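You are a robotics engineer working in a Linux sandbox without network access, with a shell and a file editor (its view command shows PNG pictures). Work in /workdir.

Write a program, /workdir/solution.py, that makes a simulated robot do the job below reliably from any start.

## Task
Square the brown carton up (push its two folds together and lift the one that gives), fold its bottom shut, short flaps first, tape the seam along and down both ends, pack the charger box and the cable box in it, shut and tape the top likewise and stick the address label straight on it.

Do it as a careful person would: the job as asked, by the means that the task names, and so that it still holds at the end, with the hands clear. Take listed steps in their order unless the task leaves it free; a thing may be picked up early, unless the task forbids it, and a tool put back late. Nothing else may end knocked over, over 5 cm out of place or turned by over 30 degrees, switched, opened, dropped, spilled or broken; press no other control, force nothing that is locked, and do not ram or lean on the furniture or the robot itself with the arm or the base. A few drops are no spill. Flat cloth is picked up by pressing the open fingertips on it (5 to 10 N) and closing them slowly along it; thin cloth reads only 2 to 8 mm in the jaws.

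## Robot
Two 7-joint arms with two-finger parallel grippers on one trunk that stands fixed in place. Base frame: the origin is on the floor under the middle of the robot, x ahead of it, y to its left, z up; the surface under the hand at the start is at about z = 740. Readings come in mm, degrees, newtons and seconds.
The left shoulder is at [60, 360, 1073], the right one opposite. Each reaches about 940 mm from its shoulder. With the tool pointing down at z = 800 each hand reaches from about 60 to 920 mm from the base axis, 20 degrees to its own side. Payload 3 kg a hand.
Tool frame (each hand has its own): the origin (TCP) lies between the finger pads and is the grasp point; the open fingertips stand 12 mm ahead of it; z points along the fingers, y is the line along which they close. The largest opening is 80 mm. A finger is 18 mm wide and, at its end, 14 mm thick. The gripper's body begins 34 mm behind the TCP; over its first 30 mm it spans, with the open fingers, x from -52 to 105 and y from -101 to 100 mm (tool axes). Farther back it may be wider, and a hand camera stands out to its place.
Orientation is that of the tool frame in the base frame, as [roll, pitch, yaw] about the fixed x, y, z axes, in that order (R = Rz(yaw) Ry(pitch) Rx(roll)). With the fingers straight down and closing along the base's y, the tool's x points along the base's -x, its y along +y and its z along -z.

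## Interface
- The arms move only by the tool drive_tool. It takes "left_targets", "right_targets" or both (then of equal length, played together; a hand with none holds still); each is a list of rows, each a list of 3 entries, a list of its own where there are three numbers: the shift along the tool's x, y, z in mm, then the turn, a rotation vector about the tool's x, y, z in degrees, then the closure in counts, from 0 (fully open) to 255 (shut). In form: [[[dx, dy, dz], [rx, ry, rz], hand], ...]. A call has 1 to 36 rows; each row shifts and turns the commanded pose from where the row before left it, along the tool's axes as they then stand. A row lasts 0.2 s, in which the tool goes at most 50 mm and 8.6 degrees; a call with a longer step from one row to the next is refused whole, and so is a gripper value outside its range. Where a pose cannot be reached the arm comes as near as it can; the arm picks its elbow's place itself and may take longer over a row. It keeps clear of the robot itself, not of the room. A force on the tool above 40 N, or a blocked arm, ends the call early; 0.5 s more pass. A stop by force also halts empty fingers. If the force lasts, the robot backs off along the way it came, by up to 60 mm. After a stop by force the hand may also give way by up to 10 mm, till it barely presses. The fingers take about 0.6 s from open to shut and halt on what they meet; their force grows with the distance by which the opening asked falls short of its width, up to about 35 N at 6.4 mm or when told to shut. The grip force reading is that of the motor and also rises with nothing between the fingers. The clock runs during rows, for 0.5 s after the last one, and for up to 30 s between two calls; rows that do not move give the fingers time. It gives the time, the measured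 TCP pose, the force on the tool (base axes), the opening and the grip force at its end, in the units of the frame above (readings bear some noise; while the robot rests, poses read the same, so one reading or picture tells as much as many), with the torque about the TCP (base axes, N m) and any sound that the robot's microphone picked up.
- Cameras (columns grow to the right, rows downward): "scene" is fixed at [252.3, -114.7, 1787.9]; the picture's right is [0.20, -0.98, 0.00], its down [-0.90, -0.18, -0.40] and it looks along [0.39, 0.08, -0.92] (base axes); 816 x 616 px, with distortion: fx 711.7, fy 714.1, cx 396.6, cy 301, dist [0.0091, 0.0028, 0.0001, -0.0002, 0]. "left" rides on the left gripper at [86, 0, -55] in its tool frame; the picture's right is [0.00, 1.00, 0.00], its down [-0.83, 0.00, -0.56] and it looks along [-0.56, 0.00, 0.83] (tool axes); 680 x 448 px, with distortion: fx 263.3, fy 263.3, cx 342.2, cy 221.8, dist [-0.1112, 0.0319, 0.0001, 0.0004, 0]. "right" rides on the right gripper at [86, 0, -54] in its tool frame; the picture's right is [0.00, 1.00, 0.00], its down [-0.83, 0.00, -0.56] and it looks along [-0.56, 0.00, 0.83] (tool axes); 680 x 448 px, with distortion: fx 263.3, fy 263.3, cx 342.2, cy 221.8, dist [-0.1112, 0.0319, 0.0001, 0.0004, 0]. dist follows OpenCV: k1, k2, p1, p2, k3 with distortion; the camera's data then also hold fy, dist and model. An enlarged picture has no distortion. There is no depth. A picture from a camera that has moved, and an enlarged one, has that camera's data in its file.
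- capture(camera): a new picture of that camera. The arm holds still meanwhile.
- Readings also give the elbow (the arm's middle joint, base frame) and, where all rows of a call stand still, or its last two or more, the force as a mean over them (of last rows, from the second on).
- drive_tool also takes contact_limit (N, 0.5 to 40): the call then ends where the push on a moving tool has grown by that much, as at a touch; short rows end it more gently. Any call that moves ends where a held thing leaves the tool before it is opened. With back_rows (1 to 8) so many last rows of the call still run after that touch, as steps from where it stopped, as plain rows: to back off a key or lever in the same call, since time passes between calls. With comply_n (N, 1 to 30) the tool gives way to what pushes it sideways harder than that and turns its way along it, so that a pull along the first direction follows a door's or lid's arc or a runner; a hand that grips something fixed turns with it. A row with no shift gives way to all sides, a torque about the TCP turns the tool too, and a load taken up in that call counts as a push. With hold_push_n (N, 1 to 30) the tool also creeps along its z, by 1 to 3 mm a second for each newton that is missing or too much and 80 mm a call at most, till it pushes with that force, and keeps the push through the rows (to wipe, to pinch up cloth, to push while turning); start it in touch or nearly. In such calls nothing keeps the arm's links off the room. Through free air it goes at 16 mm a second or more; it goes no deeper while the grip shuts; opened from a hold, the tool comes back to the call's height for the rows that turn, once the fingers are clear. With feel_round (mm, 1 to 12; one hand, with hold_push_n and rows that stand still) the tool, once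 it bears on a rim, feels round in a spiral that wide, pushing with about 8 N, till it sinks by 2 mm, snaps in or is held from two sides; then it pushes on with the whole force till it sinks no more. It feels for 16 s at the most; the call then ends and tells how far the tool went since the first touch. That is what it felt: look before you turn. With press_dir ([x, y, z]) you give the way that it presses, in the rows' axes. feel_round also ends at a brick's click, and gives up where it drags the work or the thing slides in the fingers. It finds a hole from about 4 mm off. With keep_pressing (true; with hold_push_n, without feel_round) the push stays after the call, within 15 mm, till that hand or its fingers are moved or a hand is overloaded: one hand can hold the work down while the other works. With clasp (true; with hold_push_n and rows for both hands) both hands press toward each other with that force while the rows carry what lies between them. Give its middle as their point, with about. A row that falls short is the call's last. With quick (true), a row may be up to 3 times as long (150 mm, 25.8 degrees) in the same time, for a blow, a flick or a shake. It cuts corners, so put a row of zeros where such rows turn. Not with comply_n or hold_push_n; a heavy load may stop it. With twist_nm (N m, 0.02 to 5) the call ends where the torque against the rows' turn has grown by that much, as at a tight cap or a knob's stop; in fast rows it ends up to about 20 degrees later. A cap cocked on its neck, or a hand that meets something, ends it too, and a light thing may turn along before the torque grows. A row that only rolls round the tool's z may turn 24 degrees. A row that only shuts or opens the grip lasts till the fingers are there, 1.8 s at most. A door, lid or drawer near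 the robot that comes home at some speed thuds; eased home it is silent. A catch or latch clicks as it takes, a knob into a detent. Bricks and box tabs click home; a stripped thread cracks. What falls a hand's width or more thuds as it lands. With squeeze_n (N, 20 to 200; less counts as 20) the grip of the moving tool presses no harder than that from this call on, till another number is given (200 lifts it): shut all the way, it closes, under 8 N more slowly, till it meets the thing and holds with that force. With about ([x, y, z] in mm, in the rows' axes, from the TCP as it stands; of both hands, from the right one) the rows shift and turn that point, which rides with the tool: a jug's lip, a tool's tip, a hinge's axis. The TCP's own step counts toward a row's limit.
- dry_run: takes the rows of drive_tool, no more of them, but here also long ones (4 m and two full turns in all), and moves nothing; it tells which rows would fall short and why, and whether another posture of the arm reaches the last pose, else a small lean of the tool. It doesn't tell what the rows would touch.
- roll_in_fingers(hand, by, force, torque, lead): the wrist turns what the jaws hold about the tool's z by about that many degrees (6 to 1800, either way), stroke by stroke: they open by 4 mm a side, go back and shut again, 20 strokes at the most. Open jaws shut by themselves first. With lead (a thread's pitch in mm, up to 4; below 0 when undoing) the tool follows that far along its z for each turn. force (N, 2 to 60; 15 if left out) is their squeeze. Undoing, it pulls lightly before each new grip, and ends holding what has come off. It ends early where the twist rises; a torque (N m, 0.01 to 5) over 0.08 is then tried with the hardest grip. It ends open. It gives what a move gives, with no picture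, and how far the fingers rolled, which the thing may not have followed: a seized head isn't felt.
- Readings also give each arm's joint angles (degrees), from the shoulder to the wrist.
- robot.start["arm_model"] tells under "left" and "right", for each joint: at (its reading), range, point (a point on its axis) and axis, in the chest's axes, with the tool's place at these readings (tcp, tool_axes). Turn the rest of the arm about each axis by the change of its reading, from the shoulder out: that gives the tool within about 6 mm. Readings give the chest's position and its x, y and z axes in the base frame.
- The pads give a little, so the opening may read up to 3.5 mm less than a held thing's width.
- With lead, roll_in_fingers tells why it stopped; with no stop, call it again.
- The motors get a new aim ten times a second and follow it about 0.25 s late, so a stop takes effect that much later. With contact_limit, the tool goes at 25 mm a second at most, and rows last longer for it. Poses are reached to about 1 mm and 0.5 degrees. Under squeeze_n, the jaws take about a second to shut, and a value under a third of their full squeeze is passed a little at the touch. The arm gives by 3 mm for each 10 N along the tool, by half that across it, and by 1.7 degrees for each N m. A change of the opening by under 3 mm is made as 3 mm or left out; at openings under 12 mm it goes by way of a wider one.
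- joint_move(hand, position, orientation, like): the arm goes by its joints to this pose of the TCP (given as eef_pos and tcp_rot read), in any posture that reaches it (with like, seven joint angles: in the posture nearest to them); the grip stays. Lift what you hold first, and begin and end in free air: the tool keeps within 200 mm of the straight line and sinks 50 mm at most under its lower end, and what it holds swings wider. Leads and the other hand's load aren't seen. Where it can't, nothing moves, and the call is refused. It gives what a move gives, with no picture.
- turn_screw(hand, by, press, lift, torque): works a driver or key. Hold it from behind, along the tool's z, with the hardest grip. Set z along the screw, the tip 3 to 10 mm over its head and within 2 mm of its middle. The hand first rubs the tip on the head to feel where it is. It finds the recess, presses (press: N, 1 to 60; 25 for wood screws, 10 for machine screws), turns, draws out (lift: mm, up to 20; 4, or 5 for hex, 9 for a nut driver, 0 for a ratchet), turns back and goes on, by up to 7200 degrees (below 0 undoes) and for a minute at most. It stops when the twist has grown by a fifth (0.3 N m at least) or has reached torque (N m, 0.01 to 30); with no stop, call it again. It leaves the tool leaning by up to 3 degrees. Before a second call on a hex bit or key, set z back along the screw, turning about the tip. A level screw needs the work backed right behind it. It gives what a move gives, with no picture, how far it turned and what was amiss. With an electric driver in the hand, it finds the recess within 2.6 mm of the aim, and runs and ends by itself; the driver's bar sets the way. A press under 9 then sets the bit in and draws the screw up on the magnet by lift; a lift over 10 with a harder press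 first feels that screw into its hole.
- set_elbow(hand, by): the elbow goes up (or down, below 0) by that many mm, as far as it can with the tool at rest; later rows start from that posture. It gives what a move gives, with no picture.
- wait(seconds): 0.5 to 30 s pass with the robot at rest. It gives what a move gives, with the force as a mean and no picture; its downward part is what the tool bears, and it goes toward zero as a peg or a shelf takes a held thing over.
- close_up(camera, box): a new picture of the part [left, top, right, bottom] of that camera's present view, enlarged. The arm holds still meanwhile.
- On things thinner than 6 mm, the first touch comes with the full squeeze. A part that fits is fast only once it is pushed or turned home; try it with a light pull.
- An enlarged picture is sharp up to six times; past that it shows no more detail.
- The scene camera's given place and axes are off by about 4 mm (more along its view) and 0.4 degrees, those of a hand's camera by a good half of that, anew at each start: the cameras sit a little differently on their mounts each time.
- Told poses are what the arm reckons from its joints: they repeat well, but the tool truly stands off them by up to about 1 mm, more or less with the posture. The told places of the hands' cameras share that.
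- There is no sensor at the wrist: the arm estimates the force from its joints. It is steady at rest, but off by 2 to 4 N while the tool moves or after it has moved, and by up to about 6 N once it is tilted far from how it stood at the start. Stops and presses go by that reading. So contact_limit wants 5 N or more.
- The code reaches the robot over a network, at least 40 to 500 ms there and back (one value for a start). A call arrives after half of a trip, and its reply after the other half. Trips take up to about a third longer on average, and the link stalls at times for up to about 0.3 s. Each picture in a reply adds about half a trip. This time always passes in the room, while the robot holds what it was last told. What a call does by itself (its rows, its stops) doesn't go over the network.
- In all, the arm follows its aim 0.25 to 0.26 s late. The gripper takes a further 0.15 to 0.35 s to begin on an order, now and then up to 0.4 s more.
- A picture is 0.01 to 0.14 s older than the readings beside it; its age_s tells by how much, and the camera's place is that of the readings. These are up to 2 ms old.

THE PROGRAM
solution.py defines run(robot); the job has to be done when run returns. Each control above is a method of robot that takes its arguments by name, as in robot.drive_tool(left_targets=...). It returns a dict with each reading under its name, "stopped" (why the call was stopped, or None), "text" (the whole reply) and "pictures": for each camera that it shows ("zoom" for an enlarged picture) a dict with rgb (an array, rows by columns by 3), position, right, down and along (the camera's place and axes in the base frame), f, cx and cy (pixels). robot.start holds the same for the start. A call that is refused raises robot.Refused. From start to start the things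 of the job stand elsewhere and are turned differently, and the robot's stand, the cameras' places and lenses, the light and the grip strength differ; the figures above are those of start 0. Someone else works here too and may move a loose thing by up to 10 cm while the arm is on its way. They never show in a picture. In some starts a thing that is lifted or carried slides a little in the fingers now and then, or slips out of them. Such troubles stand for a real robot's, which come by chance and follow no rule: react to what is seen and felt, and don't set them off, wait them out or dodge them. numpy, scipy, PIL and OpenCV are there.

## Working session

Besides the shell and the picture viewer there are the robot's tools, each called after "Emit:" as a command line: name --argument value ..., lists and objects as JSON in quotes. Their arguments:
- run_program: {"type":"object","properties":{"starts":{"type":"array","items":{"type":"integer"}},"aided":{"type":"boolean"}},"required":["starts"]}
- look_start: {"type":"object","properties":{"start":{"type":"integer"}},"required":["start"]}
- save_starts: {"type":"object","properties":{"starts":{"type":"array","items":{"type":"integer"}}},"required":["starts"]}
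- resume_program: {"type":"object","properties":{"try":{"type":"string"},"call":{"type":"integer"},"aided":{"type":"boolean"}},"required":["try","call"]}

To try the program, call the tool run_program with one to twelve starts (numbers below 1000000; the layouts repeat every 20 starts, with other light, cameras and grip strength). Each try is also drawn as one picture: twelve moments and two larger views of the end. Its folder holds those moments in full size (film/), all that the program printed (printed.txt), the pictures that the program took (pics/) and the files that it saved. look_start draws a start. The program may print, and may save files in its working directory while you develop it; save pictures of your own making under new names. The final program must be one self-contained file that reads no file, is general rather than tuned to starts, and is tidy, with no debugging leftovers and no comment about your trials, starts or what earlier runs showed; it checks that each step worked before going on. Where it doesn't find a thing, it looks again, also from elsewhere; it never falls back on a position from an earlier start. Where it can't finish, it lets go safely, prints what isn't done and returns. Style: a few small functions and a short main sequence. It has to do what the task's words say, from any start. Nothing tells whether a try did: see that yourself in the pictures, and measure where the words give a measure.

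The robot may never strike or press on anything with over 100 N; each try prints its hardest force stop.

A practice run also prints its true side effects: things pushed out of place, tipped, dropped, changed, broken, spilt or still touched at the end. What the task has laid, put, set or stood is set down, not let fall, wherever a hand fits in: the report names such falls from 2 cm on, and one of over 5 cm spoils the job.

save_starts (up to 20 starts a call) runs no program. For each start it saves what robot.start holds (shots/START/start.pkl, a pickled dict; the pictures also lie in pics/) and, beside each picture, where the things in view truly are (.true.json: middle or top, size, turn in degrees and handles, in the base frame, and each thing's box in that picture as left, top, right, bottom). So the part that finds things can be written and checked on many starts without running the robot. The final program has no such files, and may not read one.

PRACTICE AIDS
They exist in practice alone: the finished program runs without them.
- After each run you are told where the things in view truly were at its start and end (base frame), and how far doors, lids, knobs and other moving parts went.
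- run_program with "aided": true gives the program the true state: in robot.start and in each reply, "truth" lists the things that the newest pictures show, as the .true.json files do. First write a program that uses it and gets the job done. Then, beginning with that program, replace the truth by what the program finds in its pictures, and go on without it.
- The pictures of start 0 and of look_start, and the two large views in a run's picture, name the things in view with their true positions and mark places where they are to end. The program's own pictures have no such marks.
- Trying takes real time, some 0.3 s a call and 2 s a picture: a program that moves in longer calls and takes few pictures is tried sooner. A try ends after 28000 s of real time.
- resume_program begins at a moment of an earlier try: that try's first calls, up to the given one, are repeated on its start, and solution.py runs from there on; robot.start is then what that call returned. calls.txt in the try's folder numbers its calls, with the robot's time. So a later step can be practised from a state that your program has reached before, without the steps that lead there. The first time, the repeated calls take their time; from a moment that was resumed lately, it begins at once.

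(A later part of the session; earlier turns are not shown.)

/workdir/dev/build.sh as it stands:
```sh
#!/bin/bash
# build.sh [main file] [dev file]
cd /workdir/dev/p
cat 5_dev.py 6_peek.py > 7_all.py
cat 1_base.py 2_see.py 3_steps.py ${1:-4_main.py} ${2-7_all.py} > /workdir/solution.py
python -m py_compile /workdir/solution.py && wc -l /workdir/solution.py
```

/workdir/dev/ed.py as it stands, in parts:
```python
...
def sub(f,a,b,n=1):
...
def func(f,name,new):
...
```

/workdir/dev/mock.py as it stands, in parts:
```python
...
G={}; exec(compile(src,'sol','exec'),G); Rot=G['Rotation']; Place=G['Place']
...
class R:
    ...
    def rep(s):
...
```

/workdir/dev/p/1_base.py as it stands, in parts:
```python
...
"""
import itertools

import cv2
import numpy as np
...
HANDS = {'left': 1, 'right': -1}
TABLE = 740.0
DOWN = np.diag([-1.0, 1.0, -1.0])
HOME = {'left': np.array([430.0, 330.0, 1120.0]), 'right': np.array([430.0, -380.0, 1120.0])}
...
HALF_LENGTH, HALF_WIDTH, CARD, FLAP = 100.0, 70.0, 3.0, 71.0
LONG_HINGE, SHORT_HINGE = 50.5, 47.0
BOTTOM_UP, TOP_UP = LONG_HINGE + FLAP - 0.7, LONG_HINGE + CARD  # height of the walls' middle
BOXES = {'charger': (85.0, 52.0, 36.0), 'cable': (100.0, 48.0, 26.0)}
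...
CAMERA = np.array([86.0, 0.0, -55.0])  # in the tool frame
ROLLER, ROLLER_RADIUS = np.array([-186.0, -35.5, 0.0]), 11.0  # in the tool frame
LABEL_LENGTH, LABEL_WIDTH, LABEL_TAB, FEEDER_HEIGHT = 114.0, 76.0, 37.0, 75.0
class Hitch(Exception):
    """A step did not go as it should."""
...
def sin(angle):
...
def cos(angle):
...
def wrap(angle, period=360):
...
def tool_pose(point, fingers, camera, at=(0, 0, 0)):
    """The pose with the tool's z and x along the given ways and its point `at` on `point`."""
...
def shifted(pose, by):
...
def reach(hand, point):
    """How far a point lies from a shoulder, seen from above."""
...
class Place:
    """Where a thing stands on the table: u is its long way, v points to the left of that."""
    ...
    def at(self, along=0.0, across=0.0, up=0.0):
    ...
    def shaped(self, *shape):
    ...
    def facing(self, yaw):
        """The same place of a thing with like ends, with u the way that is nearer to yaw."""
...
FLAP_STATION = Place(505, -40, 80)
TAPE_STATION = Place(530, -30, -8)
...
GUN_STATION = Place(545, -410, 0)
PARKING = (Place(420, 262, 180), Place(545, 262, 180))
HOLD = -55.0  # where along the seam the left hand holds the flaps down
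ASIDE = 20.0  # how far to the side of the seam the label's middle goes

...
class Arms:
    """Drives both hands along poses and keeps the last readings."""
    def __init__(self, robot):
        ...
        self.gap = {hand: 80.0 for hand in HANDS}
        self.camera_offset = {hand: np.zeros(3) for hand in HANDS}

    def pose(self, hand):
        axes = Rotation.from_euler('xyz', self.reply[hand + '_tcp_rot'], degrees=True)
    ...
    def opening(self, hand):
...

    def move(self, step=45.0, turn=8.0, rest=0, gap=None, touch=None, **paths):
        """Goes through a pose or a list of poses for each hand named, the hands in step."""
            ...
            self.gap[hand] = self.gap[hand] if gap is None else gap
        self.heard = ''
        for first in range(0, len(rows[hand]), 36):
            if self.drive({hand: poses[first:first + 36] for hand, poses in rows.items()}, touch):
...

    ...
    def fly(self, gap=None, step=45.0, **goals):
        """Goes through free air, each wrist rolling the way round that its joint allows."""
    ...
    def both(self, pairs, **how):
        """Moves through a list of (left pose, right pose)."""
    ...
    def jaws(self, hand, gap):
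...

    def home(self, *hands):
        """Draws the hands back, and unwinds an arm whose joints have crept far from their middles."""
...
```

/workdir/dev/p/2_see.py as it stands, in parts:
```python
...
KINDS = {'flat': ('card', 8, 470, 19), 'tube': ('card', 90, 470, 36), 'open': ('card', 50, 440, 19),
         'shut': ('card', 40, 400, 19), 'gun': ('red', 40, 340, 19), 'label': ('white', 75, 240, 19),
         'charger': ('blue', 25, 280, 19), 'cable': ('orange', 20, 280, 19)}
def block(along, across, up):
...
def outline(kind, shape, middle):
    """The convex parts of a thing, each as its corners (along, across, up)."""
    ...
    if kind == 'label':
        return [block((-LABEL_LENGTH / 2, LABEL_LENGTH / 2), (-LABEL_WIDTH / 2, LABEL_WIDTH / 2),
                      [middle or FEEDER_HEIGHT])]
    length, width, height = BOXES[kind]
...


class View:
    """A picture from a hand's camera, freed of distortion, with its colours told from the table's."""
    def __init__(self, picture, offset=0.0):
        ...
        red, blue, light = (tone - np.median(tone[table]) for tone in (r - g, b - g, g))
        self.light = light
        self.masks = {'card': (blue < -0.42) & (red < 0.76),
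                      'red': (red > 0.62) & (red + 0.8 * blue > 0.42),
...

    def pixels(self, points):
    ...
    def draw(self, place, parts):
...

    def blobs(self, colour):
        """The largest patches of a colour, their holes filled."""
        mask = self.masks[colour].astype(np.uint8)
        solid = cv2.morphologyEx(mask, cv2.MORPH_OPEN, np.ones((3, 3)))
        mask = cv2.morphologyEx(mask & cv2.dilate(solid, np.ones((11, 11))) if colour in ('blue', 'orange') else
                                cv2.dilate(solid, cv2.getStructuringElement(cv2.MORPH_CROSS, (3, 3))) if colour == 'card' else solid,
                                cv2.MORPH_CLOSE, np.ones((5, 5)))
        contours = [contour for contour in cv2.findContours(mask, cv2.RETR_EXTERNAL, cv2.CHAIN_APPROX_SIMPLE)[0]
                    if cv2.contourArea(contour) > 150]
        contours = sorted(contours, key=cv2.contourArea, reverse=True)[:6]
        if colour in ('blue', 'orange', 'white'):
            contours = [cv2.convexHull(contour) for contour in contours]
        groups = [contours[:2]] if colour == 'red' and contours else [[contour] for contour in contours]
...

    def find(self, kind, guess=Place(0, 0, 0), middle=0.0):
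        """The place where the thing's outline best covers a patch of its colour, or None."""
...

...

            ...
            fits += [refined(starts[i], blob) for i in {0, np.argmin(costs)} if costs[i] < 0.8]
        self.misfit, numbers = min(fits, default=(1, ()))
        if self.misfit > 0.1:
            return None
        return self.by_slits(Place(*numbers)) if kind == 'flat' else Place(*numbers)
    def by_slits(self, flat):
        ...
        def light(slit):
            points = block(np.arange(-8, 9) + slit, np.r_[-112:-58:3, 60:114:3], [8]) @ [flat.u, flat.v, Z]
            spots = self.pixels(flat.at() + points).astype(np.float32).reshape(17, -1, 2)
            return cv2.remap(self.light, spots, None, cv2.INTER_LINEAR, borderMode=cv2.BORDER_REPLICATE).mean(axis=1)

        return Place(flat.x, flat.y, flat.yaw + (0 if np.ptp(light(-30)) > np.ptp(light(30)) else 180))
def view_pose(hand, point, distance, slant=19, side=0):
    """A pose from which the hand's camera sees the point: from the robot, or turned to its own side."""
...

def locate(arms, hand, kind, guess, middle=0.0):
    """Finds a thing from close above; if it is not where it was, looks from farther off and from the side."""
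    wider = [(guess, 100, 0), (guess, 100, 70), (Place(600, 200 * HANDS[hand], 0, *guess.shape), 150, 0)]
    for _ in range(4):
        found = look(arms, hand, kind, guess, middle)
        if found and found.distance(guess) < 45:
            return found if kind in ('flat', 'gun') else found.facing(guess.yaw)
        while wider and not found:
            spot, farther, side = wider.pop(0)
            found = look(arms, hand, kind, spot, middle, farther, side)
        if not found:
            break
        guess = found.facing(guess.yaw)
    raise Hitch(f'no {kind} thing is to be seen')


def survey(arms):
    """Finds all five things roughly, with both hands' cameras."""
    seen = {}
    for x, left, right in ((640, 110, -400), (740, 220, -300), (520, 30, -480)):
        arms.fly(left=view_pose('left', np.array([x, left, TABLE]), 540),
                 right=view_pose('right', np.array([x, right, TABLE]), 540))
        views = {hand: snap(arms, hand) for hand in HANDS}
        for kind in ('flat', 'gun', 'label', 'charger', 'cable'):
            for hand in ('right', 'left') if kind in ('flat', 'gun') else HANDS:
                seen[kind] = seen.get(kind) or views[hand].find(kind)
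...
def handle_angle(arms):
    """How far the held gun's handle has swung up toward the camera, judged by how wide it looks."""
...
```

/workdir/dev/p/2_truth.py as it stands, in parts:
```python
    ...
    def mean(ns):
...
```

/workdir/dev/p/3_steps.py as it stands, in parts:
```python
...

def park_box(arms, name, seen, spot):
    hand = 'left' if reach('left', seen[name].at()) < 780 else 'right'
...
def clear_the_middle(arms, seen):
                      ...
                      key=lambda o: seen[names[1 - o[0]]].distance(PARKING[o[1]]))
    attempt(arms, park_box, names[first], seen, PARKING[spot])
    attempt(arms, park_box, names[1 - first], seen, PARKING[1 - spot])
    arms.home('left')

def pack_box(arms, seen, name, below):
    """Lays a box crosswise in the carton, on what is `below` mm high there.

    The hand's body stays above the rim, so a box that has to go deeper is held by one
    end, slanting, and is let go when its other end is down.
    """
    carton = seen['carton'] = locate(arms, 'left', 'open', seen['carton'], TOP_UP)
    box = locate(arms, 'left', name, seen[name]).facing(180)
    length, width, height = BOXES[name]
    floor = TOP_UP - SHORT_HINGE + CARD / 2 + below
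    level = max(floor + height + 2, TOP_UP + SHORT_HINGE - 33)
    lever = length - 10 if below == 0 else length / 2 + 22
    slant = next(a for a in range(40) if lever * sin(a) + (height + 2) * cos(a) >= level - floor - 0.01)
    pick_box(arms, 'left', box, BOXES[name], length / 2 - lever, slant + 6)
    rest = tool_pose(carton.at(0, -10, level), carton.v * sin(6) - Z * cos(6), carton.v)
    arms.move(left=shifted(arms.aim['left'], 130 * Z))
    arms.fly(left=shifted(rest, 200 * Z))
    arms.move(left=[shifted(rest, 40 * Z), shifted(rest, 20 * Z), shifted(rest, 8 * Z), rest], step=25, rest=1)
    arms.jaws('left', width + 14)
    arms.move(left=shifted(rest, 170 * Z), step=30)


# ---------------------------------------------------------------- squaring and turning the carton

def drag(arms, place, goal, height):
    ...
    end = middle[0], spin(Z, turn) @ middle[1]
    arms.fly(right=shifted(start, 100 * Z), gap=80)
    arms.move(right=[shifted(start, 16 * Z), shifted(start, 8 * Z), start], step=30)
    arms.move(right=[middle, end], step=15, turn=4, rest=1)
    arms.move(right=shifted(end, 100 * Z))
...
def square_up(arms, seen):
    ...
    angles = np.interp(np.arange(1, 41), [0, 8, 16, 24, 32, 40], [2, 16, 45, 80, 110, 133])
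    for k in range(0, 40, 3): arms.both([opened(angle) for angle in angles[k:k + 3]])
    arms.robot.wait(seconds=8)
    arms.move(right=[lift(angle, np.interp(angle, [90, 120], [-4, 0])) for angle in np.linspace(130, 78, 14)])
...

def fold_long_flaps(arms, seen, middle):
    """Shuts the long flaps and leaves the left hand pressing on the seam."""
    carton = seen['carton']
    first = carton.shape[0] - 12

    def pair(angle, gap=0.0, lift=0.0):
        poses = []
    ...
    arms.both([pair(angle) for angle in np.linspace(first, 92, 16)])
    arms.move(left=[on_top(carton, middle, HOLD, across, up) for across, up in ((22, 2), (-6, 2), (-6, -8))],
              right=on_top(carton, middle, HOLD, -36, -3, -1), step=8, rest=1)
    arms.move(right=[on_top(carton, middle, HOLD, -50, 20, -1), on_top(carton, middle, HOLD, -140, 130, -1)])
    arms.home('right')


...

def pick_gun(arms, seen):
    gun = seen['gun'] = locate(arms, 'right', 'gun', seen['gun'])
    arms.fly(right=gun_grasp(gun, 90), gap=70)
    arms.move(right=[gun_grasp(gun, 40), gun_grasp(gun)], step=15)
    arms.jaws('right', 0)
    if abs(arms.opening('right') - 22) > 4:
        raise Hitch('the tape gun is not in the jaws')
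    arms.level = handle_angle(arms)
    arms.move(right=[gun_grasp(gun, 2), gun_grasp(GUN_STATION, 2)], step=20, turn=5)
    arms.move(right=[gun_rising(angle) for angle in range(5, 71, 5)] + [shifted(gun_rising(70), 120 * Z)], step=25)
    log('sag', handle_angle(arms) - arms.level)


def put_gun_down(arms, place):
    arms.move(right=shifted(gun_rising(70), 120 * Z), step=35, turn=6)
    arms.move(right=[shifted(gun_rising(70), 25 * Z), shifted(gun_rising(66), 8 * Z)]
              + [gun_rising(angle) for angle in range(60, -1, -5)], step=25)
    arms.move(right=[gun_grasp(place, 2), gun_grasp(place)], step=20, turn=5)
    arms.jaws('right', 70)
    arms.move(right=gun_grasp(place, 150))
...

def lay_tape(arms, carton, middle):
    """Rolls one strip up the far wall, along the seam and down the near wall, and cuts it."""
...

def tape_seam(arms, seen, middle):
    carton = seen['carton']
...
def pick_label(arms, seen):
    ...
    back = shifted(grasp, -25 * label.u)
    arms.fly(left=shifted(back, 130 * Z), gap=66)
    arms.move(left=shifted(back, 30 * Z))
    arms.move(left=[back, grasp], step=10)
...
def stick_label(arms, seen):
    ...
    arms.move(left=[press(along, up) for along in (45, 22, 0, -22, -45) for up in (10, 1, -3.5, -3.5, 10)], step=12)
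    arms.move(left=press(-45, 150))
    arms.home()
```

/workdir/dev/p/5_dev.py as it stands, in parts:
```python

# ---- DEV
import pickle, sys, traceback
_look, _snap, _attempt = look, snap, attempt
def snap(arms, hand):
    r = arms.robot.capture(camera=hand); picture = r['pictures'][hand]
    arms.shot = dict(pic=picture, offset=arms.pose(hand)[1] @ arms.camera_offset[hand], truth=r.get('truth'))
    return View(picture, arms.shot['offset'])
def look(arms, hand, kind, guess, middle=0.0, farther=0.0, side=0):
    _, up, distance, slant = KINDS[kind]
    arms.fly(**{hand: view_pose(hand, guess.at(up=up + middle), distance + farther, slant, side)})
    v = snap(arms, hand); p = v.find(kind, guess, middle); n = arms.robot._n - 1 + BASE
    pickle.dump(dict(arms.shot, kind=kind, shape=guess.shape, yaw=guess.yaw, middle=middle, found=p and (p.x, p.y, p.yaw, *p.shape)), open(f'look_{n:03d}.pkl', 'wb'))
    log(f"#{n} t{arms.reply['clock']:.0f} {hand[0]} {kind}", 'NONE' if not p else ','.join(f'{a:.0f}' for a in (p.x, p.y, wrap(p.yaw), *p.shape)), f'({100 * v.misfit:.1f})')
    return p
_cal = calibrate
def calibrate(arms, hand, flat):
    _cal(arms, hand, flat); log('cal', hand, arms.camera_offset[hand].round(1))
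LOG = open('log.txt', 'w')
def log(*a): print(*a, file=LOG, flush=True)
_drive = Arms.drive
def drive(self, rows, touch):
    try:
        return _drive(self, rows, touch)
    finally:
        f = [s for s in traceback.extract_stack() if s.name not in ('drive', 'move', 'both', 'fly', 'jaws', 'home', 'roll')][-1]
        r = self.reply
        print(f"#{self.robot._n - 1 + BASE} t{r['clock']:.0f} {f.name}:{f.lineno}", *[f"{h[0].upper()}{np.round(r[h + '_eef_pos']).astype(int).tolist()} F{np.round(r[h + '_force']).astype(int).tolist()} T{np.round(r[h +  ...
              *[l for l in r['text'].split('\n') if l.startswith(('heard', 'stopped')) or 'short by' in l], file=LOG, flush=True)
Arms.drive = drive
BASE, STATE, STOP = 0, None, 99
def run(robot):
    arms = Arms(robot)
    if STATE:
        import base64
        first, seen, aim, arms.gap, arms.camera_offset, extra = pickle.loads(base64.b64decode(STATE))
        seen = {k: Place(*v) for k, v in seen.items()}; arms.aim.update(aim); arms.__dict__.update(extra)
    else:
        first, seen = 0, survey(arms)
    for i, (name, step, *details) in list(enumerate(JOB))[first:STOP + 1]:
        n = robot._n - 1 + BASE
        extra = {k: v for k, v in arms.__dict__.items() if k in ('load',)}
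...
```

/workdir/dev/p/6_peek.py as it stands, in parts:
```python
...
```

```bash
cd /workdir; cat dev/lay.py | head -40; ls shots | head -30; cat dev/mock.py | head -80
```

```text
import sys; sys.argv=['x','q']; exec(open('/workdir/dev/mock.py').read())
import cv2
tiles=[]
for n in range(20):
    s=R(n).seen
    im=np.full((300,560,3),255,np.uint8)
    def px(p): return (int((450-p[1])/2.1),int((930-p[0])/2.1))
    def rect(P,l,w,c,off=0): cv2.polylines(im,[np.array([px(P.at(off+a*l/2,b*w/2)) for a,b in((1,1),(1,-1),(-1,-1),(-1,1))])],True,c,2)
    rect(s['carton'],340,243,(40,90,140)); rect(s['charger'],85,52,(200,60,0)); rect(s['cable'],100,48,(0,120,255)); rect(s['label'],120,118,(0,0,0),14); rect(s['gun'],306,125,(0,0,220))
    cv2.circle(im,px(s['carton'].at(-170)),4,(0,0,0),-1)
    T={}
    for f in glob.glob(f'/workdir/shots/{n}/pics/*.true.json'):
        for v in json.load(open(f)).values():
            if isinstance(v,list): T.update({t['name']:t for t in v if isinstance(t,dict)})
    if n==0: print(list(T))
    for k,t in T.items():
        if 'board' in k or 'sheet' in k or 'instr' in k: rect(Place(*t['centre'][:2],t['yaw']),*t['size'][:2],(0,160,0))
    for P in G['PARKING']: cv2.circle(im,px(P.at()),6,(160,160,160),1)
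    cv2.putText(im,str(n),(5,25),0,.8,(0,0,0),2); cv2.rectangle(im,(0,0),(559,299),(0,0,0),1)
    tiles.append(im)
cv2.imwrite('/workdir/pics/lay.png',cv2.resize(np.vstack([np.hstack(tiles[i:i+4]) for i in range(0,20,4)]),None,fx=.75,fy=.75,interpolation=cv2.INTER_AREA))
0
1
10
11
12
13
14
15
16
17
18
19
2
3
4
5
6
7
8
9
"""offline reach check: python mock.py layout..."""
import sys,re,json,glob,inspect; sys.path.insert(0,'/workdir/dev')
import numpy as np, aik, warnings; warnings.simplefilter('ignore')
np.set_printoptions(precision=0,suppress=True,linewidth=200)
src=''.join(open('/workdir/dev/p/'+f).read() for f in ('1_base.py','2_see.py','3_steps.py','4_main.py'))
G={}; exec(compile(src,'sol','exec'),G); Rot=G['Rotation']; Place=G['Place']
def true_place(T,k):
    if k=='flat': t=T['brown carton']; p=np.array(t['centre'][:2])+70*G['heading'](t['yaw'])[:2]; return Place(*p,t['yaw'])
    t=T[{'gun':'red tape gun','label':'address label'}.get(k,k+' box')]; return Place(*t['centre'][:2],t['yaw']+(0 if k=='gun' else 90))
G['true_place']=true_place
GUN={2:(757,-575,15),3:(680,-640,-10),6:(680,-550,10),7:(700,-520,5),9:(690,-480,15),10:(600,-520,25),13:(600,-500,15),14:(700,-470,25),15:(720,-440,-12),16:(640,-530,0),18:(716,-436,-3)}
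HAND=np.array([[x,y,z] for x in(-19,19) for y in(-101,-50,0,50,101) for z in(-41,-110)]+[[-52,y,z] for y in(-16,16) for z in(-46,-83)]+[[95,y,-49] for y in(-13,13)]+[[107,y,-68] for y in(-13,13)])
class R:
    def __init__(s,n):
        s.P={'left':(np.array([500.,250,1050]),G['DOWN']),'right':(np.array([550.,-250,1020]),G['DOWN'])}; s.q={h:np.array([5,-10,7,135,3,55,10.]) for h in s.P}; s.t=0; s.log={}; s.open={'left':80,'right':80}
        T={}
        for f in glob.glob(f'/workdir/shots/{n}/pics/*.true.json'):
            for v in json.load(open(f)).values():
                if isinstance(v,list): T.update({t['name'].replace('brown carton ',''):t for t in v if isinstance(t,dict)})
        if 'red tape gun' not in T: T['red tape gun']=dict(centre=GUN[n][:2],yaw=GUN[n][2])
        if 'brown carton' not in T: t=T['inside']; T['brown carton']=dict(centre=np.array(t.get('centre',t.get('top')))-44*G['heading'](t['yaw']-90),yaw=t['yaw'])
        s.seen={'carton' if k=='flat' else k:G['true_place'](T,k) for k in ('flat','gun','label','charger','cable')}
        s.start=s.rep()
    def rep(s):
        r=dict(clock=s.t,stopped=None,text='')
        st=[f.function for f in inspect.stack(0)]
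        for h,(p,M) in s.P.items():
            r[h+'_eef_pos']=p; r[h+'_tcp_rot']=Rot.from_matrix(M).as_euler('xyz',degrees=True); r[h+'_joint angles']=s.q[h]; r[h+'_force']=[0,0,0]; r[h+'_grip_force']=22; r[h+'_torque']=[0,0,0]
            r[h+'_opening']=50 if 'pick_box' in st else 3 if 'swing' in st else 22
        return r
    def joint_move(s,hand,position,orientation,like): s.q[hand]=np.array(like,float); return s.rep()
    def wait(s,seconds): s.t+=seconds; return s.rep()
    def drive_tool(s,**k):
        st=[f for f in inspect.stack(0) if f.filename=='sol' and f.function not in('drive','move','both','fly','jaws','attempt','run','home','roll','locate')]
        key=(st[-1].function if st else 'run',st[0].lineno if st else 0)
        for h in s.P:
            rows=k.get(h+'_targets',[]); assert len(rows)<=36
            for i,(d,w,g) in enumerate(rows):
                assert np.linalg.norm(d)<=50 and np.linalg.norm(w)<=8.6,(key,d,w)
                p,M=s.P[h]; s.P[h]=p,M=p+M@d,M@Rot.from_rotvec(w,degrees=True).as_matrix()
                if i%2==0 or i==len(rows)-1:
                    q,m,E,W=aik.allik(h,p,M,3); ok=(abs(q[:,4])<150)&(E[:,2]>1050)&(E[:,1]*G['HANDS'][h]>100)&(abs(q[:,0])<130)&(abs(q[:,2])<130)&(abs(q[:,6]-s.q[h][6])<70)
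                    if ok.any():
                        j=np.argmax(np.where(ok,np.minimum(m,30)-0.15*abs(q-s.q[h]).max(1),-1e3)); s.q[h]=q[j]; mm=m[ok].max()
                    else: mm=-1
                    pts=p+HAND@M.T; L=s.seen['label']; d=pts-L.at(12); fd=(np.abs(np.c_[d@L.u,d@L.v,pts[:,2]-740])-[72,60,76]).max(1).min()
                    e=s.log.setdefault(key+(h,),[99,None,999,999,999])
                    if mm<e[0]: e[0],e[1]=mm,(st[0].lineno if st else 0,p,s.q[h])
                    e[2]=min(e[2],pts[:,2].min()-740); e[3]=min(e[3],fd); e[4]=min(e[4],(765+.65*(pts[:,2]-740)-pts[:,0])[pts[:,1]<100].min(initial=999))
        s.t+=0.2*max(len(v) for v in k.values() if isinstance(v,list))+0.8
        return s.rep()
def look(arms,hand,kind,guess,middle=0,farther=0,side=0):
    _,up,d,sl=G['KINDS'][kind]; arms.fly(**{hand:G['view_pose'](hand,guess.at(up=up+middle),d+farther,sl,side)})
    st=[f for f in inspect.stack(0)]; fn=[f.function for f in st]
    if kind=='flat' and getattr(arms,'dr',0): return G['FLAT_STATION']
    if kind=='flat': arms.dr=1
    if 'spread_flaps' in fn: return Place(guess.x,guess.y,guess.yaw,-45,0 if st[fn.index('spread_flaps')].frame.f_locals['long'] else -28)
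    return guess
G['look']=look; G['handle_angle']=lambda a:0
def go(n,verbose):
    r=R(n); r.stage=0; G['survey']=lambda a:dict(r.seen)
    t=G['turn_over']
    def to(*a): r.stage=1; return t(*a)
    G['turn_over']=to; G['print']=G['log']=lambda *a:None; G['run'](r); G['turn_over']=t
    print('layout',n,'time',int(r.t))
    for k,e in r.log.items():
        if verbose or e[0]<12 or e[3]<10 or e[4]<0: print(' ',*k,f'm{e[0]:.0f}',*e[1],f'tab{e[2]:.0f} feed{e[3]:.0f} board{e[4]:.0f}')
for n in sys.argv[2:]: go(int(n),sys.argv[1]=='v')
```

```bash
cd /workdir/dev; cp -r p p_bak_054; python - <<'E'
from ed import *
# ---------------- base
sub(B,'import itertools\n','import itertools\nfrom contextlib import suppress\n')
sub(B,"ASIDE = 20.0 ","ASIDE = 25.0 ")
sub(B,"""        self.camera_offset = {hand: np.zeros(3) for hand in HANDS}
""","""        self.camera_offset = {hand: np.zeros(3) for hand in HANDS}
        self.put_back = {}  # for each hand: how to set down what it took last
""")
sub(B,"""    def move(self, step""","""    def lift(self, hand):
        \"\"\"The upward force on a hand.\"\"\"
        return self.reply[hand + '_force'][2]

    def holds(self, hand):
        return self.gap[hand] == 0 and self.opening(hand) > 12

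    def move(self, step""")
sub(B,"""        self.heard = ''
        for first in""","""        for first in""")
sub(B,"""    def home(self, *hands):""","""    def lower(self, hand, pose, slowly=45.0):
        \"\"\"Comes down on a pose, the last part by feel. Tells how far above it the hand met something.\"\"\"
        self.move(step=30, rest=1, **{hand: shifted(pose, slowly * Z)})
        self.move(touch=10, step=5, **{hand: pose})
        return self.aim[hand][0][2] - pose[0][2]

    def home(self, *hands):""")
open(B,'a').write('''
    def withdraw(self):
        """Backs the hands off whatever they touch, sets down what they hold and draws them back."""
        for hand in ('right', 'left'):
            point, axes = self.aim[hand]
            point = point - 25 * axes[:, 2] + 10 * Z
            with suppress(Hitch):
                if self.opening(hand) < 12:
                    self.jaws(hand, 20)
                self.move(step=20, **{hand: [(point, axes), (np.maximum(point, [0, -np.inf, 1050]), axes)]})
            with suppress(Hitch):
                if self.holds(hand):
                    self.put_back[hand]()
            with suppress(Hitch):
                if not self.holds(hand):
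                    self.home(hand)
''')
# ---------------- see
sub(V,"""        return [block((-LABEL_LENGTH / 2, LABEL_LENGTH / 2), (-LABEL_WIDTH / 2, LABEL_WIDTH / 2),
                      [middle or FEEDER_HEIGHT])]""","""        return [block((-LABEL_LENGTH / 2, LABEL_LENGTH / 2), (-LABEL_WIDTH / 2, LABEL_WIDTH / 2),
                      [middle + FEEDER_HEIGHT])]""")
sub(V,"        self.light = light\n","        self.light, self.red = light, red\n")
sub(V,"""    def blobs(self, colour):""","""    def sample(self, image, points):
        spots = self.pixels(points).astype(np.float32)
        return cv2.remap(image, spots, None, cv2.INTER_LINEAR, borderMode=cv2.BORDER_REPLICATE)

    def blobs(self, colour):""")
sub(V,"""        solid = cv2.morphologyEx(mask, cv2.MORPH_OPEN, np.ones((3, 3)))
        mask = cv2.morphologyEx(mask & cv2.dilate(solid, np.ones((11, 11))) if colour in ('blue', 'orange') else
                                cv2.dilate(solid, cv2.getStructuringElement(cv2.MORPH_CROSS, (3, 3))) if colour == 'card' else solid,
                                cv2.MORPH_CLOSE, np.ones((5, 5)))
        contours = [contour for contour in cv2.findContours(mask, cv2.RETR_EXTERNAL, cv2.CHAIN_APPROX_SIMPLE)[0]
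                    if cv2.contourArea(contour) > 150]
        contours = sorted(contours, key=cv2.contourArea, reverse=True)[:6]
""","""        solid = cv2.morphologyEx(mask, cv2.MORPH_OPEN, np.ones((3, 3)))
        if colour in ('blue', 'orange'):
            solid = mask & cv2.dilate(solid, np.ones((11, 11)))
        if colour == 'card':
            solid = cv2.dilate(solid, cv2.getStructuringElement(cv2.MORPH_CROSS, (3, 3)))
        mask = cv2.morphologyEx(solid, cv2.MORPH_CLOSE, np.ones((5, 5)))
        contours = cv2.findContours(mask, cv2.RETR_EXTERNAL, cv2.CHAIN_APPROX_SIMPLE)[0]
        contours = sorted((c for c in contours if cv2.contourArea(c) > 150), key=cv2.contourArea, reverse=True)[:6]
""")
sub(V,"""    def find(self, kind, guess""","""    def match(self, kind, place, middle=0.0):
        \"\"\"How well, from 0 to 1, the thing's outline at this place covers a patch of its colour.\"\"\"
        drawn = self.draw(place, outline(kind, place.shape, middle)) > 127
        return max(((drawn & (blob > 0)).sum() / (drawn | (blob > 0)).sum() for blob in self.blobs(KINDS[kind][0])),
                   default=0)

    def find(self, kind, guess""")
sub(V,"""        self.misfit, numbers = min(fits, default=(1, ()))
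        if self.misfit > 0.1:
""","""        least, numbers = min(fits, default=(1, ()))
        if least > 0.1:
""")
sub(V,"""            spots = self.pixels(flat.at() + points).astype(np.float32).reshape(17, -1, 2)
            return cv2.remap(self.light, spots, None, cv2.INTER_LINEAR, borderMode=cv2.BORDER_REPLICATE).mean(axis=1)
""","""            return self.sample(self.light, (flat.at() + points).reshape(17, -1, 3)).mean(axis=1)
""")
func(V,'locate','''
def locate(arms, hand, kind, guess, middle=0.0):
    """Finds a thing from close above; if it is not where it was, looks from farther off and from elsewhere."""
    farther = max(540 - KINDS[kind][2], 100)
    wider = [(guess, farther, 0), (guess, farther, 70)]
    wider += [(Place(620, y * HANDS[hand], guess.yaw, *guess.shape), farther, 0) for y in (350, 0)]
    for _ in range(4):
        found = look(arms, hand, kind, guess, middle)
        close = found and found.distance(guess) < 45
        while wider and not found:
            spot, farther, side = wider.pop(0)
            found = look(arms, hand, kind, spot, middle, farther, side)
        if not found:
            break
        guess = found if kind in ('flat', 'gun') else found.facing(guess.yaw)
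        if close:
            return guess
    raise Hitch(f'nothing of the kind "{kind}" is to be seen')


def confirm(arms, hand, kind, place, middle=0.0):
    """Makes sure, with the hand already over it, that a thing has not been moved meanwhile."""
    if snap(arms, hand).match(kind, place, middle) < 0.6:
        raise Hitch(f'the "{kind}" thing is no longer where it was')
''')
func(V,'survey','''
def survey(arms, seen):
    """Finds all five things roughly, with both hands' cameras."""
    found = {}
    for x, left, right in ((640, 110, -400), (740, 220, -300), (520, 30, -480)):
        arms.fly(left=view_pose('left', np.array([x, left, TABLE]), 540),
                 right=view_pose('right', np.array([x, right, TABLE]), 540))
        views = {hand: snap(arms, hand) for hand in HANDS}
        for kind in ('flat', 'gun', 'label', 'charger', 'cable'):
            for hand in ('right', 'left') if kind in ('flat', 'gun') else HANDS:
                found[kind] = found.get(kind) or views[hand].find(kind)
        if all(found.values()):
            seen.update(found, carton=found['flat'], label=found['label'].facing(0))
            return arms.home('right')
    raise Hitch('not found: ' + ', '.join(kind for kind in found if not found[kind]))
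''')
open(V,'a').write('''

def tape_gaps(arms, carton, middle):
    """Looks from both ends, and counts the spots on the seam and the end walls that show no tape."""
    top, end, gaps = middle + TOP_UP, HALF_LENGTH + CARD, 0
    for way in (-1, 1):
        eye = carton.at(way * (end + 115), 0, top + 170)
        arms.fly(left=tool_pose(eye, -Z, way * X, CAMERA))
        view = snap(arms, 'left')
        spots = [(along, top) for along in range(5, 96, 15)] + [(end, top - down) for down in (16, 24, 32)]
        left, strip, right = view.sample(view.red, np.array(
            [[carton.at(way * along, across, up) for along, up in spots] for across in (48, 0, -48)]))
        gaps += np.sum(strip - (left + right) / 2 < 0.09)
    return gaps
''')

# ---------------- steps
func(S,'pick_box','''
def pick_box(arms, hand, name, box, offset, pitch):
    """Takes a box by its top edges, `offset` along it, and lifts it. The camera is on its u side."""
    _, width, height = BOXES[name]
    grasp = tool_pose(box.at(offset, 0, height - (6 if pitch == 0 else -1)),
                      box.u * sin(pitch) - Z * cos(pitch), box.u)
    arms.fly(gap=min(80, width + 24), **{hand: shifted(grasp, 100 * Z)})
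    confirm(arms, hand, name, box)
    if arms.lower(hand, grasp, 40) > 2:
        raise Hitch(f'the fingers do not get round the {name} box')
    arms.jaws(hand, 0)
    arms.put_back[hand] = lambda: set_box_down(arms, hand, name, grasp)
    if abs(arms.opening(hand) - width) > 6:
        raise Hitch(f'the {name} box is not in the jaws')
    arms.move(step=25, **{hand: shifted(grasp, 90 * Z)})
    return grasp


def set_box_down(arms, hand, name, pose, above=90.0):
    arms.fly(**{hand: shifted(pose, above * Z)})
    if arms.lower(hand, pose, 30) > 20:
        raise Hitch(f'something is in the way of the {name} box')
    arms.jaws(hand, BOXES[name][1] + 16)
    arms.move(step=30, **{hand: shifted(pose, above * Z)})
''')
func(S,'park_box','''
def park_box(arms, seen, name, spot):
    hand = 'left' if reach('left', seen[name].at()) < 780 else 'right'
    if hand == 'right':
        arms.fly(left=(HOME['left'] + 260 * Y, DOWN))
    box = seen[name] = locate(arms, hand, name, seen[name])
    options = [(Place(box.x, box.y, box.yaw + flip), offset)
               for flip in (0, 180) for offset in (0, -15, 15, -30, 30)]
    box, offset = max(options, key=lambda o: min(grasp_room(*o, seen['label']), 25)
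                      - abs(o[1]) / 10 - 12 * o[0].u[0])
    grasp = pick_box(arms, hand, name, box, offset, 0)
    set_box_down(arms, hand, name, tool_pose(spot.at(offset, 0, grasp[0][2] - TABLE), -Z, spot.u))
    seen[name] = spot
    if hand == 'right':
        arms.home(hand)
''')
sub(S,"attempt(arms, park_box, names[first], seen, PARKING[spot])","attempt(arms, park_box, seen, names[first], PARKING[spot])")
sub(S,"attempt(arms, park_box, names[1 - first], seen, PARKING[1 - spot])","attempt(arms, park_box, seen, names[1 - first], PARKING[1 - spot])")
func(S,'pack_box','''
def pack_box(arms, seen, name, below):
    """Lays a box crosswise in the carton, on what is `below` mm high there.

    The hand's body stays above the rim, so a box that has to go deeper is held by one
    end, slanting, and is let go when its other end is down.
    """
    length, _, height = BOXES[name]
    floor = TOP_UP - SHORT_HINGE + CARD / 2 + below
    carton = seen['carton'] = locate(arms, 'left', 'open', seen['carton'], TOP_UP)
    if snap(arms, 'left').has_inside(name, carton, floor):
        return
    box = seen[name] = locate(arms, 'left', name, seen[name]).facing(180)
    level = max(floor + height + 2, TOP_UP + SHORT_HINGE - 33)
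    lever = length - 10 if below == 0 else length / 2 + 22
    slant = next(a for a in range(40) if lever * sin(a) + (height + 2) * cos(a) >= level - floor - 0.01)
    grasp = pick_box(arms, 'left', name, box, length / 2 - lever, slant + 6)
    arms.move(left=shifted(grasp, 240 * Z))
    rest = tool_pose(carton.at(0, -10, level), carton.v * sin(6) - Z * cos(6), carton.v)
    set_box_down(arms, 'left', name, rest, 200)
    if not snap(arms, 'left').has_inside(name, carton, floor):
        raise Hitch(f'the {name} box is not in the carton')
''')
sub(V,"""    def find(self, kind, guess""","""    def has_inside(self, name, carton, floor):
        \"\"\"Whether a good part of a box shows within the walls of the open carton.\"\"\"
        length, width, height = BOXES[name]
        inside, lid = (self.draw(carton, [block((-a, a), (-b, b), [floor + height])]) > 127
                       for a, b in ((HALF_LENGTH, HALF_WIDTH), (width / 2, length / 2)))
        return any((inside & (blob > 0)).sum() > 0.6 * lid.sum() for blob in self.blobs(KINDS[name][0]))

    def find(self, kind, guess""")
sub(S,"    for k in range(0, 40, 3): arms.both([opened(angle) for angle in angles[k:k + 3]])\n",
"    arms.both([opened(angle) for angle in angles[:24]])\n    arms.both([opened(angle) for angle in angles[24:]])\n")
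sub(S,"""    arms.fly(right=shifted(start, 100 * Z), gap=80)
    arms.move(right=[shifted(start, 16 * Z), shifted(start, 8 * Z), start], step=30)
""","""    arms.fly(right=shifted(start, 100 * Z), gap=80)
    arms.move(right=[shifted(start, up * Z) for up in (40, 24, 14, 7, 0)], step=30)
""")
sub(S,"""    first = carton.shape[0] - 12

    def pair(angle, gap=0.0, lift=0.0):""","""    first = min(carton.shape[0], 20) - 12

    def pair(angle, gap=0.0, lift=0.0):""")
sub(S,"""    arms.move(left=[on_top(carton, middle, HOLD, across, up) for across, up in ((22, 2), (-6, 2), (-6, -8))],
              right=on_top(carton, middle, HOLD, -36, -3, -1), step=8, rest=1)
    arms.move(right=[on_top(carton, middle, HOLD, -50, 20, -1), on_top(carton, middle, HOLD, -140, 130, -1)])
    arms.home('right')
""","""    arms.move(left=[on_top(carton, middle, HOLD, across, up) for across, up in ((22, 2), (-6, 2), (-6, -7))],
              right=on_top(carton, middle, HOLD, -36, -3, -1), step=8, rest=1)
    arms.move(right=[on_top(carton, middle, HOLD, -50, 20, -1), on_top(carton, middle, HOLD, -140, 130, -1)])
    bear_down(arms, 'left', 18)
    arms.home('right')
""")
sub(S,'''def fold_long_flaps(''','''def bear_down(arms, hand, force, free=0.0):
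    """Lowers a hand in small steps till it presses with about that force, and tells by how much."""
    depth = 0.0
    while arms.lift(hand) - free < force - 3:
        step = min(4, 0.28 * (force + free - arms.lift(hand)))
        depth += step
        if depth > 24:
            raise Hitch('there is no shut carton to press on')
        arms.move(rest=2, **{hand: shifted(arms.aim[hand], -step * Z)})
    return depth


def fold_long_flaps(''')
func(S,'pick_gun','''
def pick_gun(arms, seen):
    """Takes the gun by its handle and tells how far it has sagged in the jaws, in degrees."""
    gun = seen['gun'] = locate(arms, 'right', 'gun', seen['gun'])
    arms.fly(right=gun_grasp(gun, 150), gap=70)
    confirm(arms, 'right', 'gun', gun)
    if arms.lower('right', gun_grasp(gun), 50) > 2:
        raise Hitch('the fingers do not get round the tape gun')
    arms.jaws('right', 0)
    if abs(arms.opening('right') - 22) > 4:
        arms.jaws('right', 70)
        raise Hitch('the tape gun is not in the jaws')
    seen.setdefault('gun rest', gun)
    arms.put_back['right'] = lambda: put_gun_down(arms, seen)
    level = handle_angle(arms)
    arms.move(right=[gun_grasp(gun, 2), gun_grasp(GUN_STATION, 2)], step=20, turn=5)
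    arms.move(right=[gun_rising(angle) for angle in range(5, 71, 5)] + [shifted(gun_rising(70), 120 * Z)], step=25)
    return handle_angle(arms) - level
''')
func(S,'put_gun_down','''
def put_gun_down(arms, seen):
    place = seen['gun'] = seen['gun rest']
    arms.move(right=shifted(gun_rising(70), 120 * Z), step=35, turn=6)
    arms.move(right=[shifted(gun_rising(70), 25 * Z), shifted(gun_rising(66), 8 * Z)]
              + [gun_rising(angle) for angle in range(60, -1, -5)], step=25)
    arms.move(right=[gun_grasp(place, 2), gun_grasp(place)], step=20, turn=5)
    arms.jaws('right', 70)
    arms.move(right=gun_grasp(place, 150))
''')
func(S,'lay_tape','''
def lay_tape(arms, carton, middle, sag):
    """Rolls one strip up the far wall, along the seam and down the near wall, and cuts it."""
    top, end = middle + TOP_UP - 0.5, HALF_LENGTH + CARD
    far, upright, near, wind = 120, 92, 33, 12
    track = Place(*carton.at(0, ROLLER[0] * sin(sag))[:2], carton.yaw)

    def roll(*poses, step=10):
        arms.move(right=[roller_pose(track, top, *pose) for pose in poses], step=step, turn=6, rest=2)

    def stand_by(*pose, aside):
        arms.move(right=shifted(roller_pose(track, top, *pose), -aside * track.v), step=35, turn=6)

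    arms.heard = ''
    stand_by(end, -70, 0, far, 20, aside=170)
    roll((end, -70, 0, far, 20), (end, 54, 0, far, 18), step=30)
    roll((end, 54, 0, far, -2), (end, 54, 0, far, -2, wind), (end, 14, 0, far, -2, wind), step=6)
    if 'rip' not in arms.heard:
        raise Hitch('the tape does not stick')
    roll((end, 14, 0, far, 0), (end, 10, 0, far, 6), (end, 0, 45, 110, 14), (end - 12, 0, 90, upright, 16))
    free = arms.lift('right')
    roll((end - 12, 0, 90, upright, 4), step=4)
    gap = 4 - bear_down(arms, 'right', 13, free)
    roll((HOLD + 103, 0, 90, upright, gap))
    arms.move(step=15, left=[on_top(carton, middle, *spot) for spot in
                             ((HOLD, -6, 15), (HOLD, 50, 15), (-10, 52, 12), (-10, 52, -7))], rest=1)
    bear_down(arms, 'left', 20)
    roll((8 - end, 0, 90, upright, gap))
    roll(*[(8 - end, 0, 90, tilt, gap + 2) for tilt in np.linspace(upright, near, 11)])
    roll((-end, 0, 100, near, 4), (-end, 0, 135, near, 10), (-end, 26, 180, near, 8))
    roll((-end, 26, 180, near, -2), (-end, 26, 180, near, -2, -wind), (-end, 62, 180, near, -2, -wind), step=6)
    roll((-end, 62, 180, 55, -2, -wind), (-end, 62, 180, 55, 0))
    roll((-end, 62, 180, 55, 20), (-end, -60, 180, 70, 45), step=25)
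    stand_by(30, -50, 90, 90, aside=130)
''')
func(S,'tape_seam','''
def shut_and_tape(arms, seen, middle):
    """Shuts the long flaps and tapes them while the left hand holds them down, then looks at the tape."""
    carton = seen['carton'] = locate(arms, 'left', 'open', seen['carton'], middle)
    if carton.distance(TAPE_STATION) > 35 or abs(wrap(carton.yaw - TAPE_STATION.yaw)) > 10:
        arms.home('left')
        drag(arms, carton, TAPE_STATION, middle + TOP_UP + 2)
        arms.home('right')
        carton = seen['carton'] = locate(arms, 'left', 'open', TAPE_STATION.shaped(*carton.shape), middle)
    fold_long_flaps(arms, carton, middle)
    seen['carton'] = carton.shaped(50, 90)
    sag = pick_gun(arms, seen)
    if abs(sag) > 9:
        raise Hitch('the tape gun has slipped in the jaws')
    lay_tape(arms, carton, middle, sag)
    arms.move(left=[on_top(carton, middle, -10, 60, 30), on_top(carton, middle, -10, 160, 150)])
    put_gun_down(arms, seen)
    arms.home('right')
    carton = locate(arms, 'left', 'shut', carton.shaped(), middle)
    if tape_gaps(arms, carton, middle):
        raise Hitch('the tape does not cover the seam and both ends')
    seen['carton'] = carton
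    arms.home('left')
''')
sub(S,'''def fold_long_flaps(arms, seen, middle):
    """Shuts the long flaps and leaves the left hand pressing on the seam."""
    carton = seen['carton']
''','''def fold_long_flaps(arms, carton, middle):
    """Shuts the long flaps and leaves the left hand pressing on the seam."""
''')
sub(S,"""    arms.fly(left=shifted(back, 130 * Z), gap=66)
""","""    arms.fly(left=shifted(back, 130 * Z), gap=66)
""")
sub(S,"""    arms.move(left=press(-45, 150))
    arms.home()""","""    arms.move(left=press(-45, 150))
    arms.home('right')
    label = look(arms, 'left', 'label', carton, top - FEEDER_HEIGHT)
    arms.home('left')
    if not label or label.distance(carton) > 45 or abs(wrap(label.yaw - carton.yaw, 180)) > 8:
        raise Hitch('the label does not lie straight on the carton')""")
open(M,'w').write('''

# ---------------------------------------------------------------- the job

def attempt(arms, step, *details):
    """Does a step; after a hitch the hands draw back and the step starts over, twice at the most."""
    for tries_left in (2, 1, 0):
        try:
            return step(arms, *details)
        except (Hitch, arms.robot.Refused) as hitch:
            print(f'{step.__name__}: {hitch}')
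            arms.withdraw()
            if not tries_left:
                raise Hitch(f'{step.__name__} keeps failing') from hitch


JOB = [
    ('finding the things', survey),
    ('clearing the middle of the table', clear_the_middle),
    ('setting up the cameras', check_cameras),
    ('squaring the carton', square_up),
    ('standing it bottom up', stand_bottom_up),
    ('opening the long bottom flaps', spread_flaps, BOTTOM_UP, True),
    ('folding the short bottom flaps', fold_short_flaps, BOTTOM_UP),
    ('turning it for the tape', swing, BOTTOM_UP, TAPE_STATION),
    ('shutting and taping the bottom', shut_and_tape, BOTTOM_UP),
    ('turning the carton over', turn_over),
    ('opening the long top flaps', spread_flaps, TOP_UP, True),
    ('turning it for packing', swing, TOP_UP, FLAP_STATION),
    ('opening the short top flaps', spread_flaps, TOP_UP, False),
    ('packing the charger box', pack_box, 'charger', 0),
    ('packing the cable box', pack_box, 'cable', BOXES['charger'][2]),
    ('folding the short top flaps', fold_short_flaps, TOP_UP),
    ('turning it for the tape again', swing, TOP_UP, TAPE_STATION),
    ('shutting and taping the top', shut_and_tape, TOP_UP),
    ('sticking the label on', stick_label)]


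def run(robot):
    arms, seen = Arms(robot), {}
    for number, (_, step, *details) in enumerate(JOB):
        try:
            attempt(arms, step, seen, *details)
        except Hitch:
            print('Not done: ' + ', '.join(name for name, *_ in JOB[number:]) + '.')
            return
    print('The carton is packed, taped and labelled.')
''')
open('/workdir/dev/p/5_dev.py','w').write('''

# ---- DEV
import pickle, sys, traceback
LOG = open('log.txt', 'w')
def log(*a): print(*a, file=LOG, flush=True)
def num(arms): return arms.robot._n - 1 + BASE
TRUTH = {}
def track(arms, r):
    for t in r.get('truth') or []:
        if isinstance(t, dict) and t.get('name') in ('charger box', 'cable box', 'red tape gun', 'address label', 'brown carton') and 'centre' in t:
            p = np.array(t['centre']); old = TRUTH.get(t['name'])
            if old is None or np.linalg.norm(p - old[0]) > 12 or abs(wrap(t.get('yaw', 0) - old[1])) > 8:
                log('   truth', t['name'], p.round().tolist(), t.get('yaw'), {k: v for k, v in t.items() if k in ('tilt',)} or ''); TRUTH[t['name']] = p, t.get('yaw', 0)
def snap(arms, hand):
    r = arms.robot.capture(camera=hand); picture = r['pictures'][hand]; track(arms, r)
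    arms.shot = dict(pic=picture, offset=arms.pose(hand)[1] @ arms.camera_offset[hand], truth=r.get('truth'))
    pickle.dump(arms.shot, open(f'look_{num(arms):03d}.pkl', 'wb'))
    return View(picture, arms.shot['offset'])
def look(arms, hand, kind, guess, middle=0.0, farther=0.0, side=0):
    _, up, distance, slant = KINDS[kind]
    arms.fly(**{hand: view_pose(hand, guess.at(up=up + middle), distance + farther, slant, side)})
    v = snap(arms, hand); p = v.find(kind, guess, middle); n = num(arms)
    pickle.dump(dict(arms.shot, kind=kind, shape=guess.shape, yaw=guess.yaw, middle=middle, found=p and (p.x, p.y, p.yaw, *p.shape)), open(f'look_{n:03d}.pkl', 'wb'))
    log(f"@{n} t{arms.reply['clock']:.0f} {hand[0]} {kind}", 'NONE' if not p else ','.join(f'{a:.0f}' for a in (p.x, p.y, wrap(p.yaw), *p.shape)) + f' iou {_match(v, kind, p, middle):.2f}')
    return p
_match = View.match
def logged(f, name):
    def g(*a, **k):
        r = f(*a, **k); log(' ', name, *[x for x in a if isinstance(x, str)], '->', np.round(r, 2) if isinstance(r, float) else r); return r
    return g
View.match, View.has_inside = logged(View.match, 'match'), logged(View.has_inside, 'inside')
tape_gaps, pick_gun, bear_down, Arms.lower = logged(tape_gaps, 'gaps'), logged(pick_gun, 'sag'), logged(bear_down, 'bear'), logged(Arms.lower, 'lower')
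_cal = calibrate
def calibrate(arms, hand, flat):
    _cal(arms, hand, flat); log('  cal', hand, arms.camera_offset[hand].round(1))
_withdraw = Arms.withdraw
def withdraw(self):
    e = sys.exc_info()[1]
    log('HITCH', [f'{s.name}:{s.lineno}' for s in traceback.extract_tb(e.__traceback__)][1:4] if e else '', e); _withdraw(self)
Arms.withdraw = withdraw
_drive = Arms.drive
def drive(self, rows, touch):
    try:
        return _drive(self, rows, touch)
    finally:
        f = [s for s in traceback.extract_stack() if s.name not in ('drive', 'move', 'both', 'fly', 'jaws', 'home', 'roll', 'g', 'lower', 'stand_by')][-1]
        r = self.reply
        print(f"#{num(self)} t{r['clock']:.0f} {f.name}:{f.lineno}", *[f"{h[0].upper()}{np.round(r[h + '_eef_pos']).astype(int).tolist()} F{np.round(r[h + '_force']).astype(int).tolist()} T{np.round(r[h + '_torque'], 1).tolist()} o{r[h + '_opening']:.1f} g{r[h + '_grip_force']:.0f} q{np.round(r[h + '_joint angles']).astype(int).tolist()}".replace(', ', ',') for h in rows],
              *[l for l in r['text'].split('\\n') if l.startswith(('heard', 'stopped')) or 'short by' in l], file=LOG, flush=True)
        track(self, r)
Arms.drive = drive
BASE, STATE, STOP = 0, None, 99
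def run(robot):
    arms, first, seen = Arms(robot), 0, {}
    if STATE:
        import base64
        first, seen, aim, arms.gap, arms.camera_offset, extra = pickle.loads(base64.b64decode(STATE))
        seen = {k: Place(*v) for k, v in seen.items()}; arms.aim.update(aim)
    track(arms, robot.start)
    for i, (name, step, *details) in list(enumerate(JOB))[first:STOP + 1]:
        pickle.dump((i, {k: (p.x, p.y, p.yaw, *p.shape) for k, p in seen.items()}, arms.aim, arms.gap, arms.camera_offset, {}), open(f'state_{num(arms):03d}.pkl', 'wb'))
        log(f'== {i} {name} @{num(arms)}')
        if i == STOP: break
        try:
            attempt(arms, step, seen, *details)
        except Hitch as e:
            log('GAVE UP', name); print('GAVE UP', name); return
    log('DONE'); print('DONE')
''')
open('/workdir/dev/p/6_peek.py','w').write('')
E
./build.sh; grep -n "has_inside\|def match" p/2_see.py; sed -i "s/G\['survey'\]=lambda a:dict(r.seen)/G['JOB'][0]=('s',lambda a,seen:seen.update(r.seen))/" mock.py
python - <<'E'
import re
s=open('/workdir/dev/mock.py').read()
s=s.replace("G['look']=look;","""class Vw:
    n=0
    def match(s,*a): return 1
    def has_inside(s,*a): Vw.n+=1; return Vw.n%2==0
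    red=0
    def sample(s,im,p): return np.array([[0.],[1],[0]])
G['snap']=lambda a,h:Vw(); G['bear_down']=lambda *a:2
G['look']=look;""").replace("return s.rep()\ndef look","r=s.rep(); r['text']='heard: rip'; return r\ndef look").replace("class R:","class R:\n    Refused=KeyError").replace("'roll','locate'","'roll','locate','lower','stand_by'").replace("G['print']=G['log']=lambda *a:None;","")
open('/workdir/dev/mock.py','w').write(s)
E
time python mock.py q 0 4 2>&1 | tail -30
```

```text
1101 /workdir/solution.py
99:    def match(self, kind, place, middle=0.0):
105:    def has_inside(self, name, carton, floor):
The carton is packed, taped and labelled.
layout 0 time 699
  stand_bottom_up 665 right m7 665 [ 371. -132. 1070.] [  3. -50.  32. 167.  80.  42.  19.] tab175 feed285 board438
  stand_bottom_up 666 right m-1 666 [ 431. -199.  895.] [ 90. -88. -97. 143. 150. -17. -98.] tab45 feed297 board343
  stand_bottom_up 671 left m16 671 [ 580.  148. 1049.] [ 57.  57. -76. 106. 105. 143. 103.] tab57 feed8 board220
  shut_and_tape 891 right m28 891 [ 766. -206. 1127.] [-39.  40.  47.  91.  70.  68.  91.] tab129 feed201 board-6
  shut_and_tape 892 right m25 892 [ 763.  -63. 1037.] [-27.  52.  52.  90.  71.  52.  94.] tab114 feed198 board-1
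The carton is packed, taped and labelled.
layout 4 time 707
  clear_the_middle 503 right m43 503 [ 749. -112.  770.] [20. 56.  0. 77. -0. 47. 61.] tab71 feed31 board-19
  clear_the_middle 505 right m43 505 [ 749. -112.  770.] [20. 56.  0. 77. -0. 47. 61.] tab71 feed31 board-19
  clear_the_middle 509 right m45 509 [ 749. -112.  792.] [20. 54.  0. 78. -0. 48. 61.] tab94 feed31 board-4
  stand_bottom_up 665 right m7 665 [ 371. -132. 1070.] [  3. -50.  32. 167.  80.  42.  19.] tab175 feed336 board438
  stand_bottom_up 666 right m-1 666 [ 431. -199.  895.] [ 90. -88. -97. 143. 150. -17. -98.] tab45 feed312 board343
  shut_and_tape 891 right m28 891 [ 766. -206. 1127.] [-39.  40.  47.  91.  70.  68.  91.] tab129 feed89 board-6
  shut_and_tape 892 right m25 892 [ 763.  -63. 1037.] [-27.  52.  52.  90.  71.  52.  94.] tab114 feed83 board-1
real	0m13.641s
user	0m13.274s
sys	0m0.319s
```

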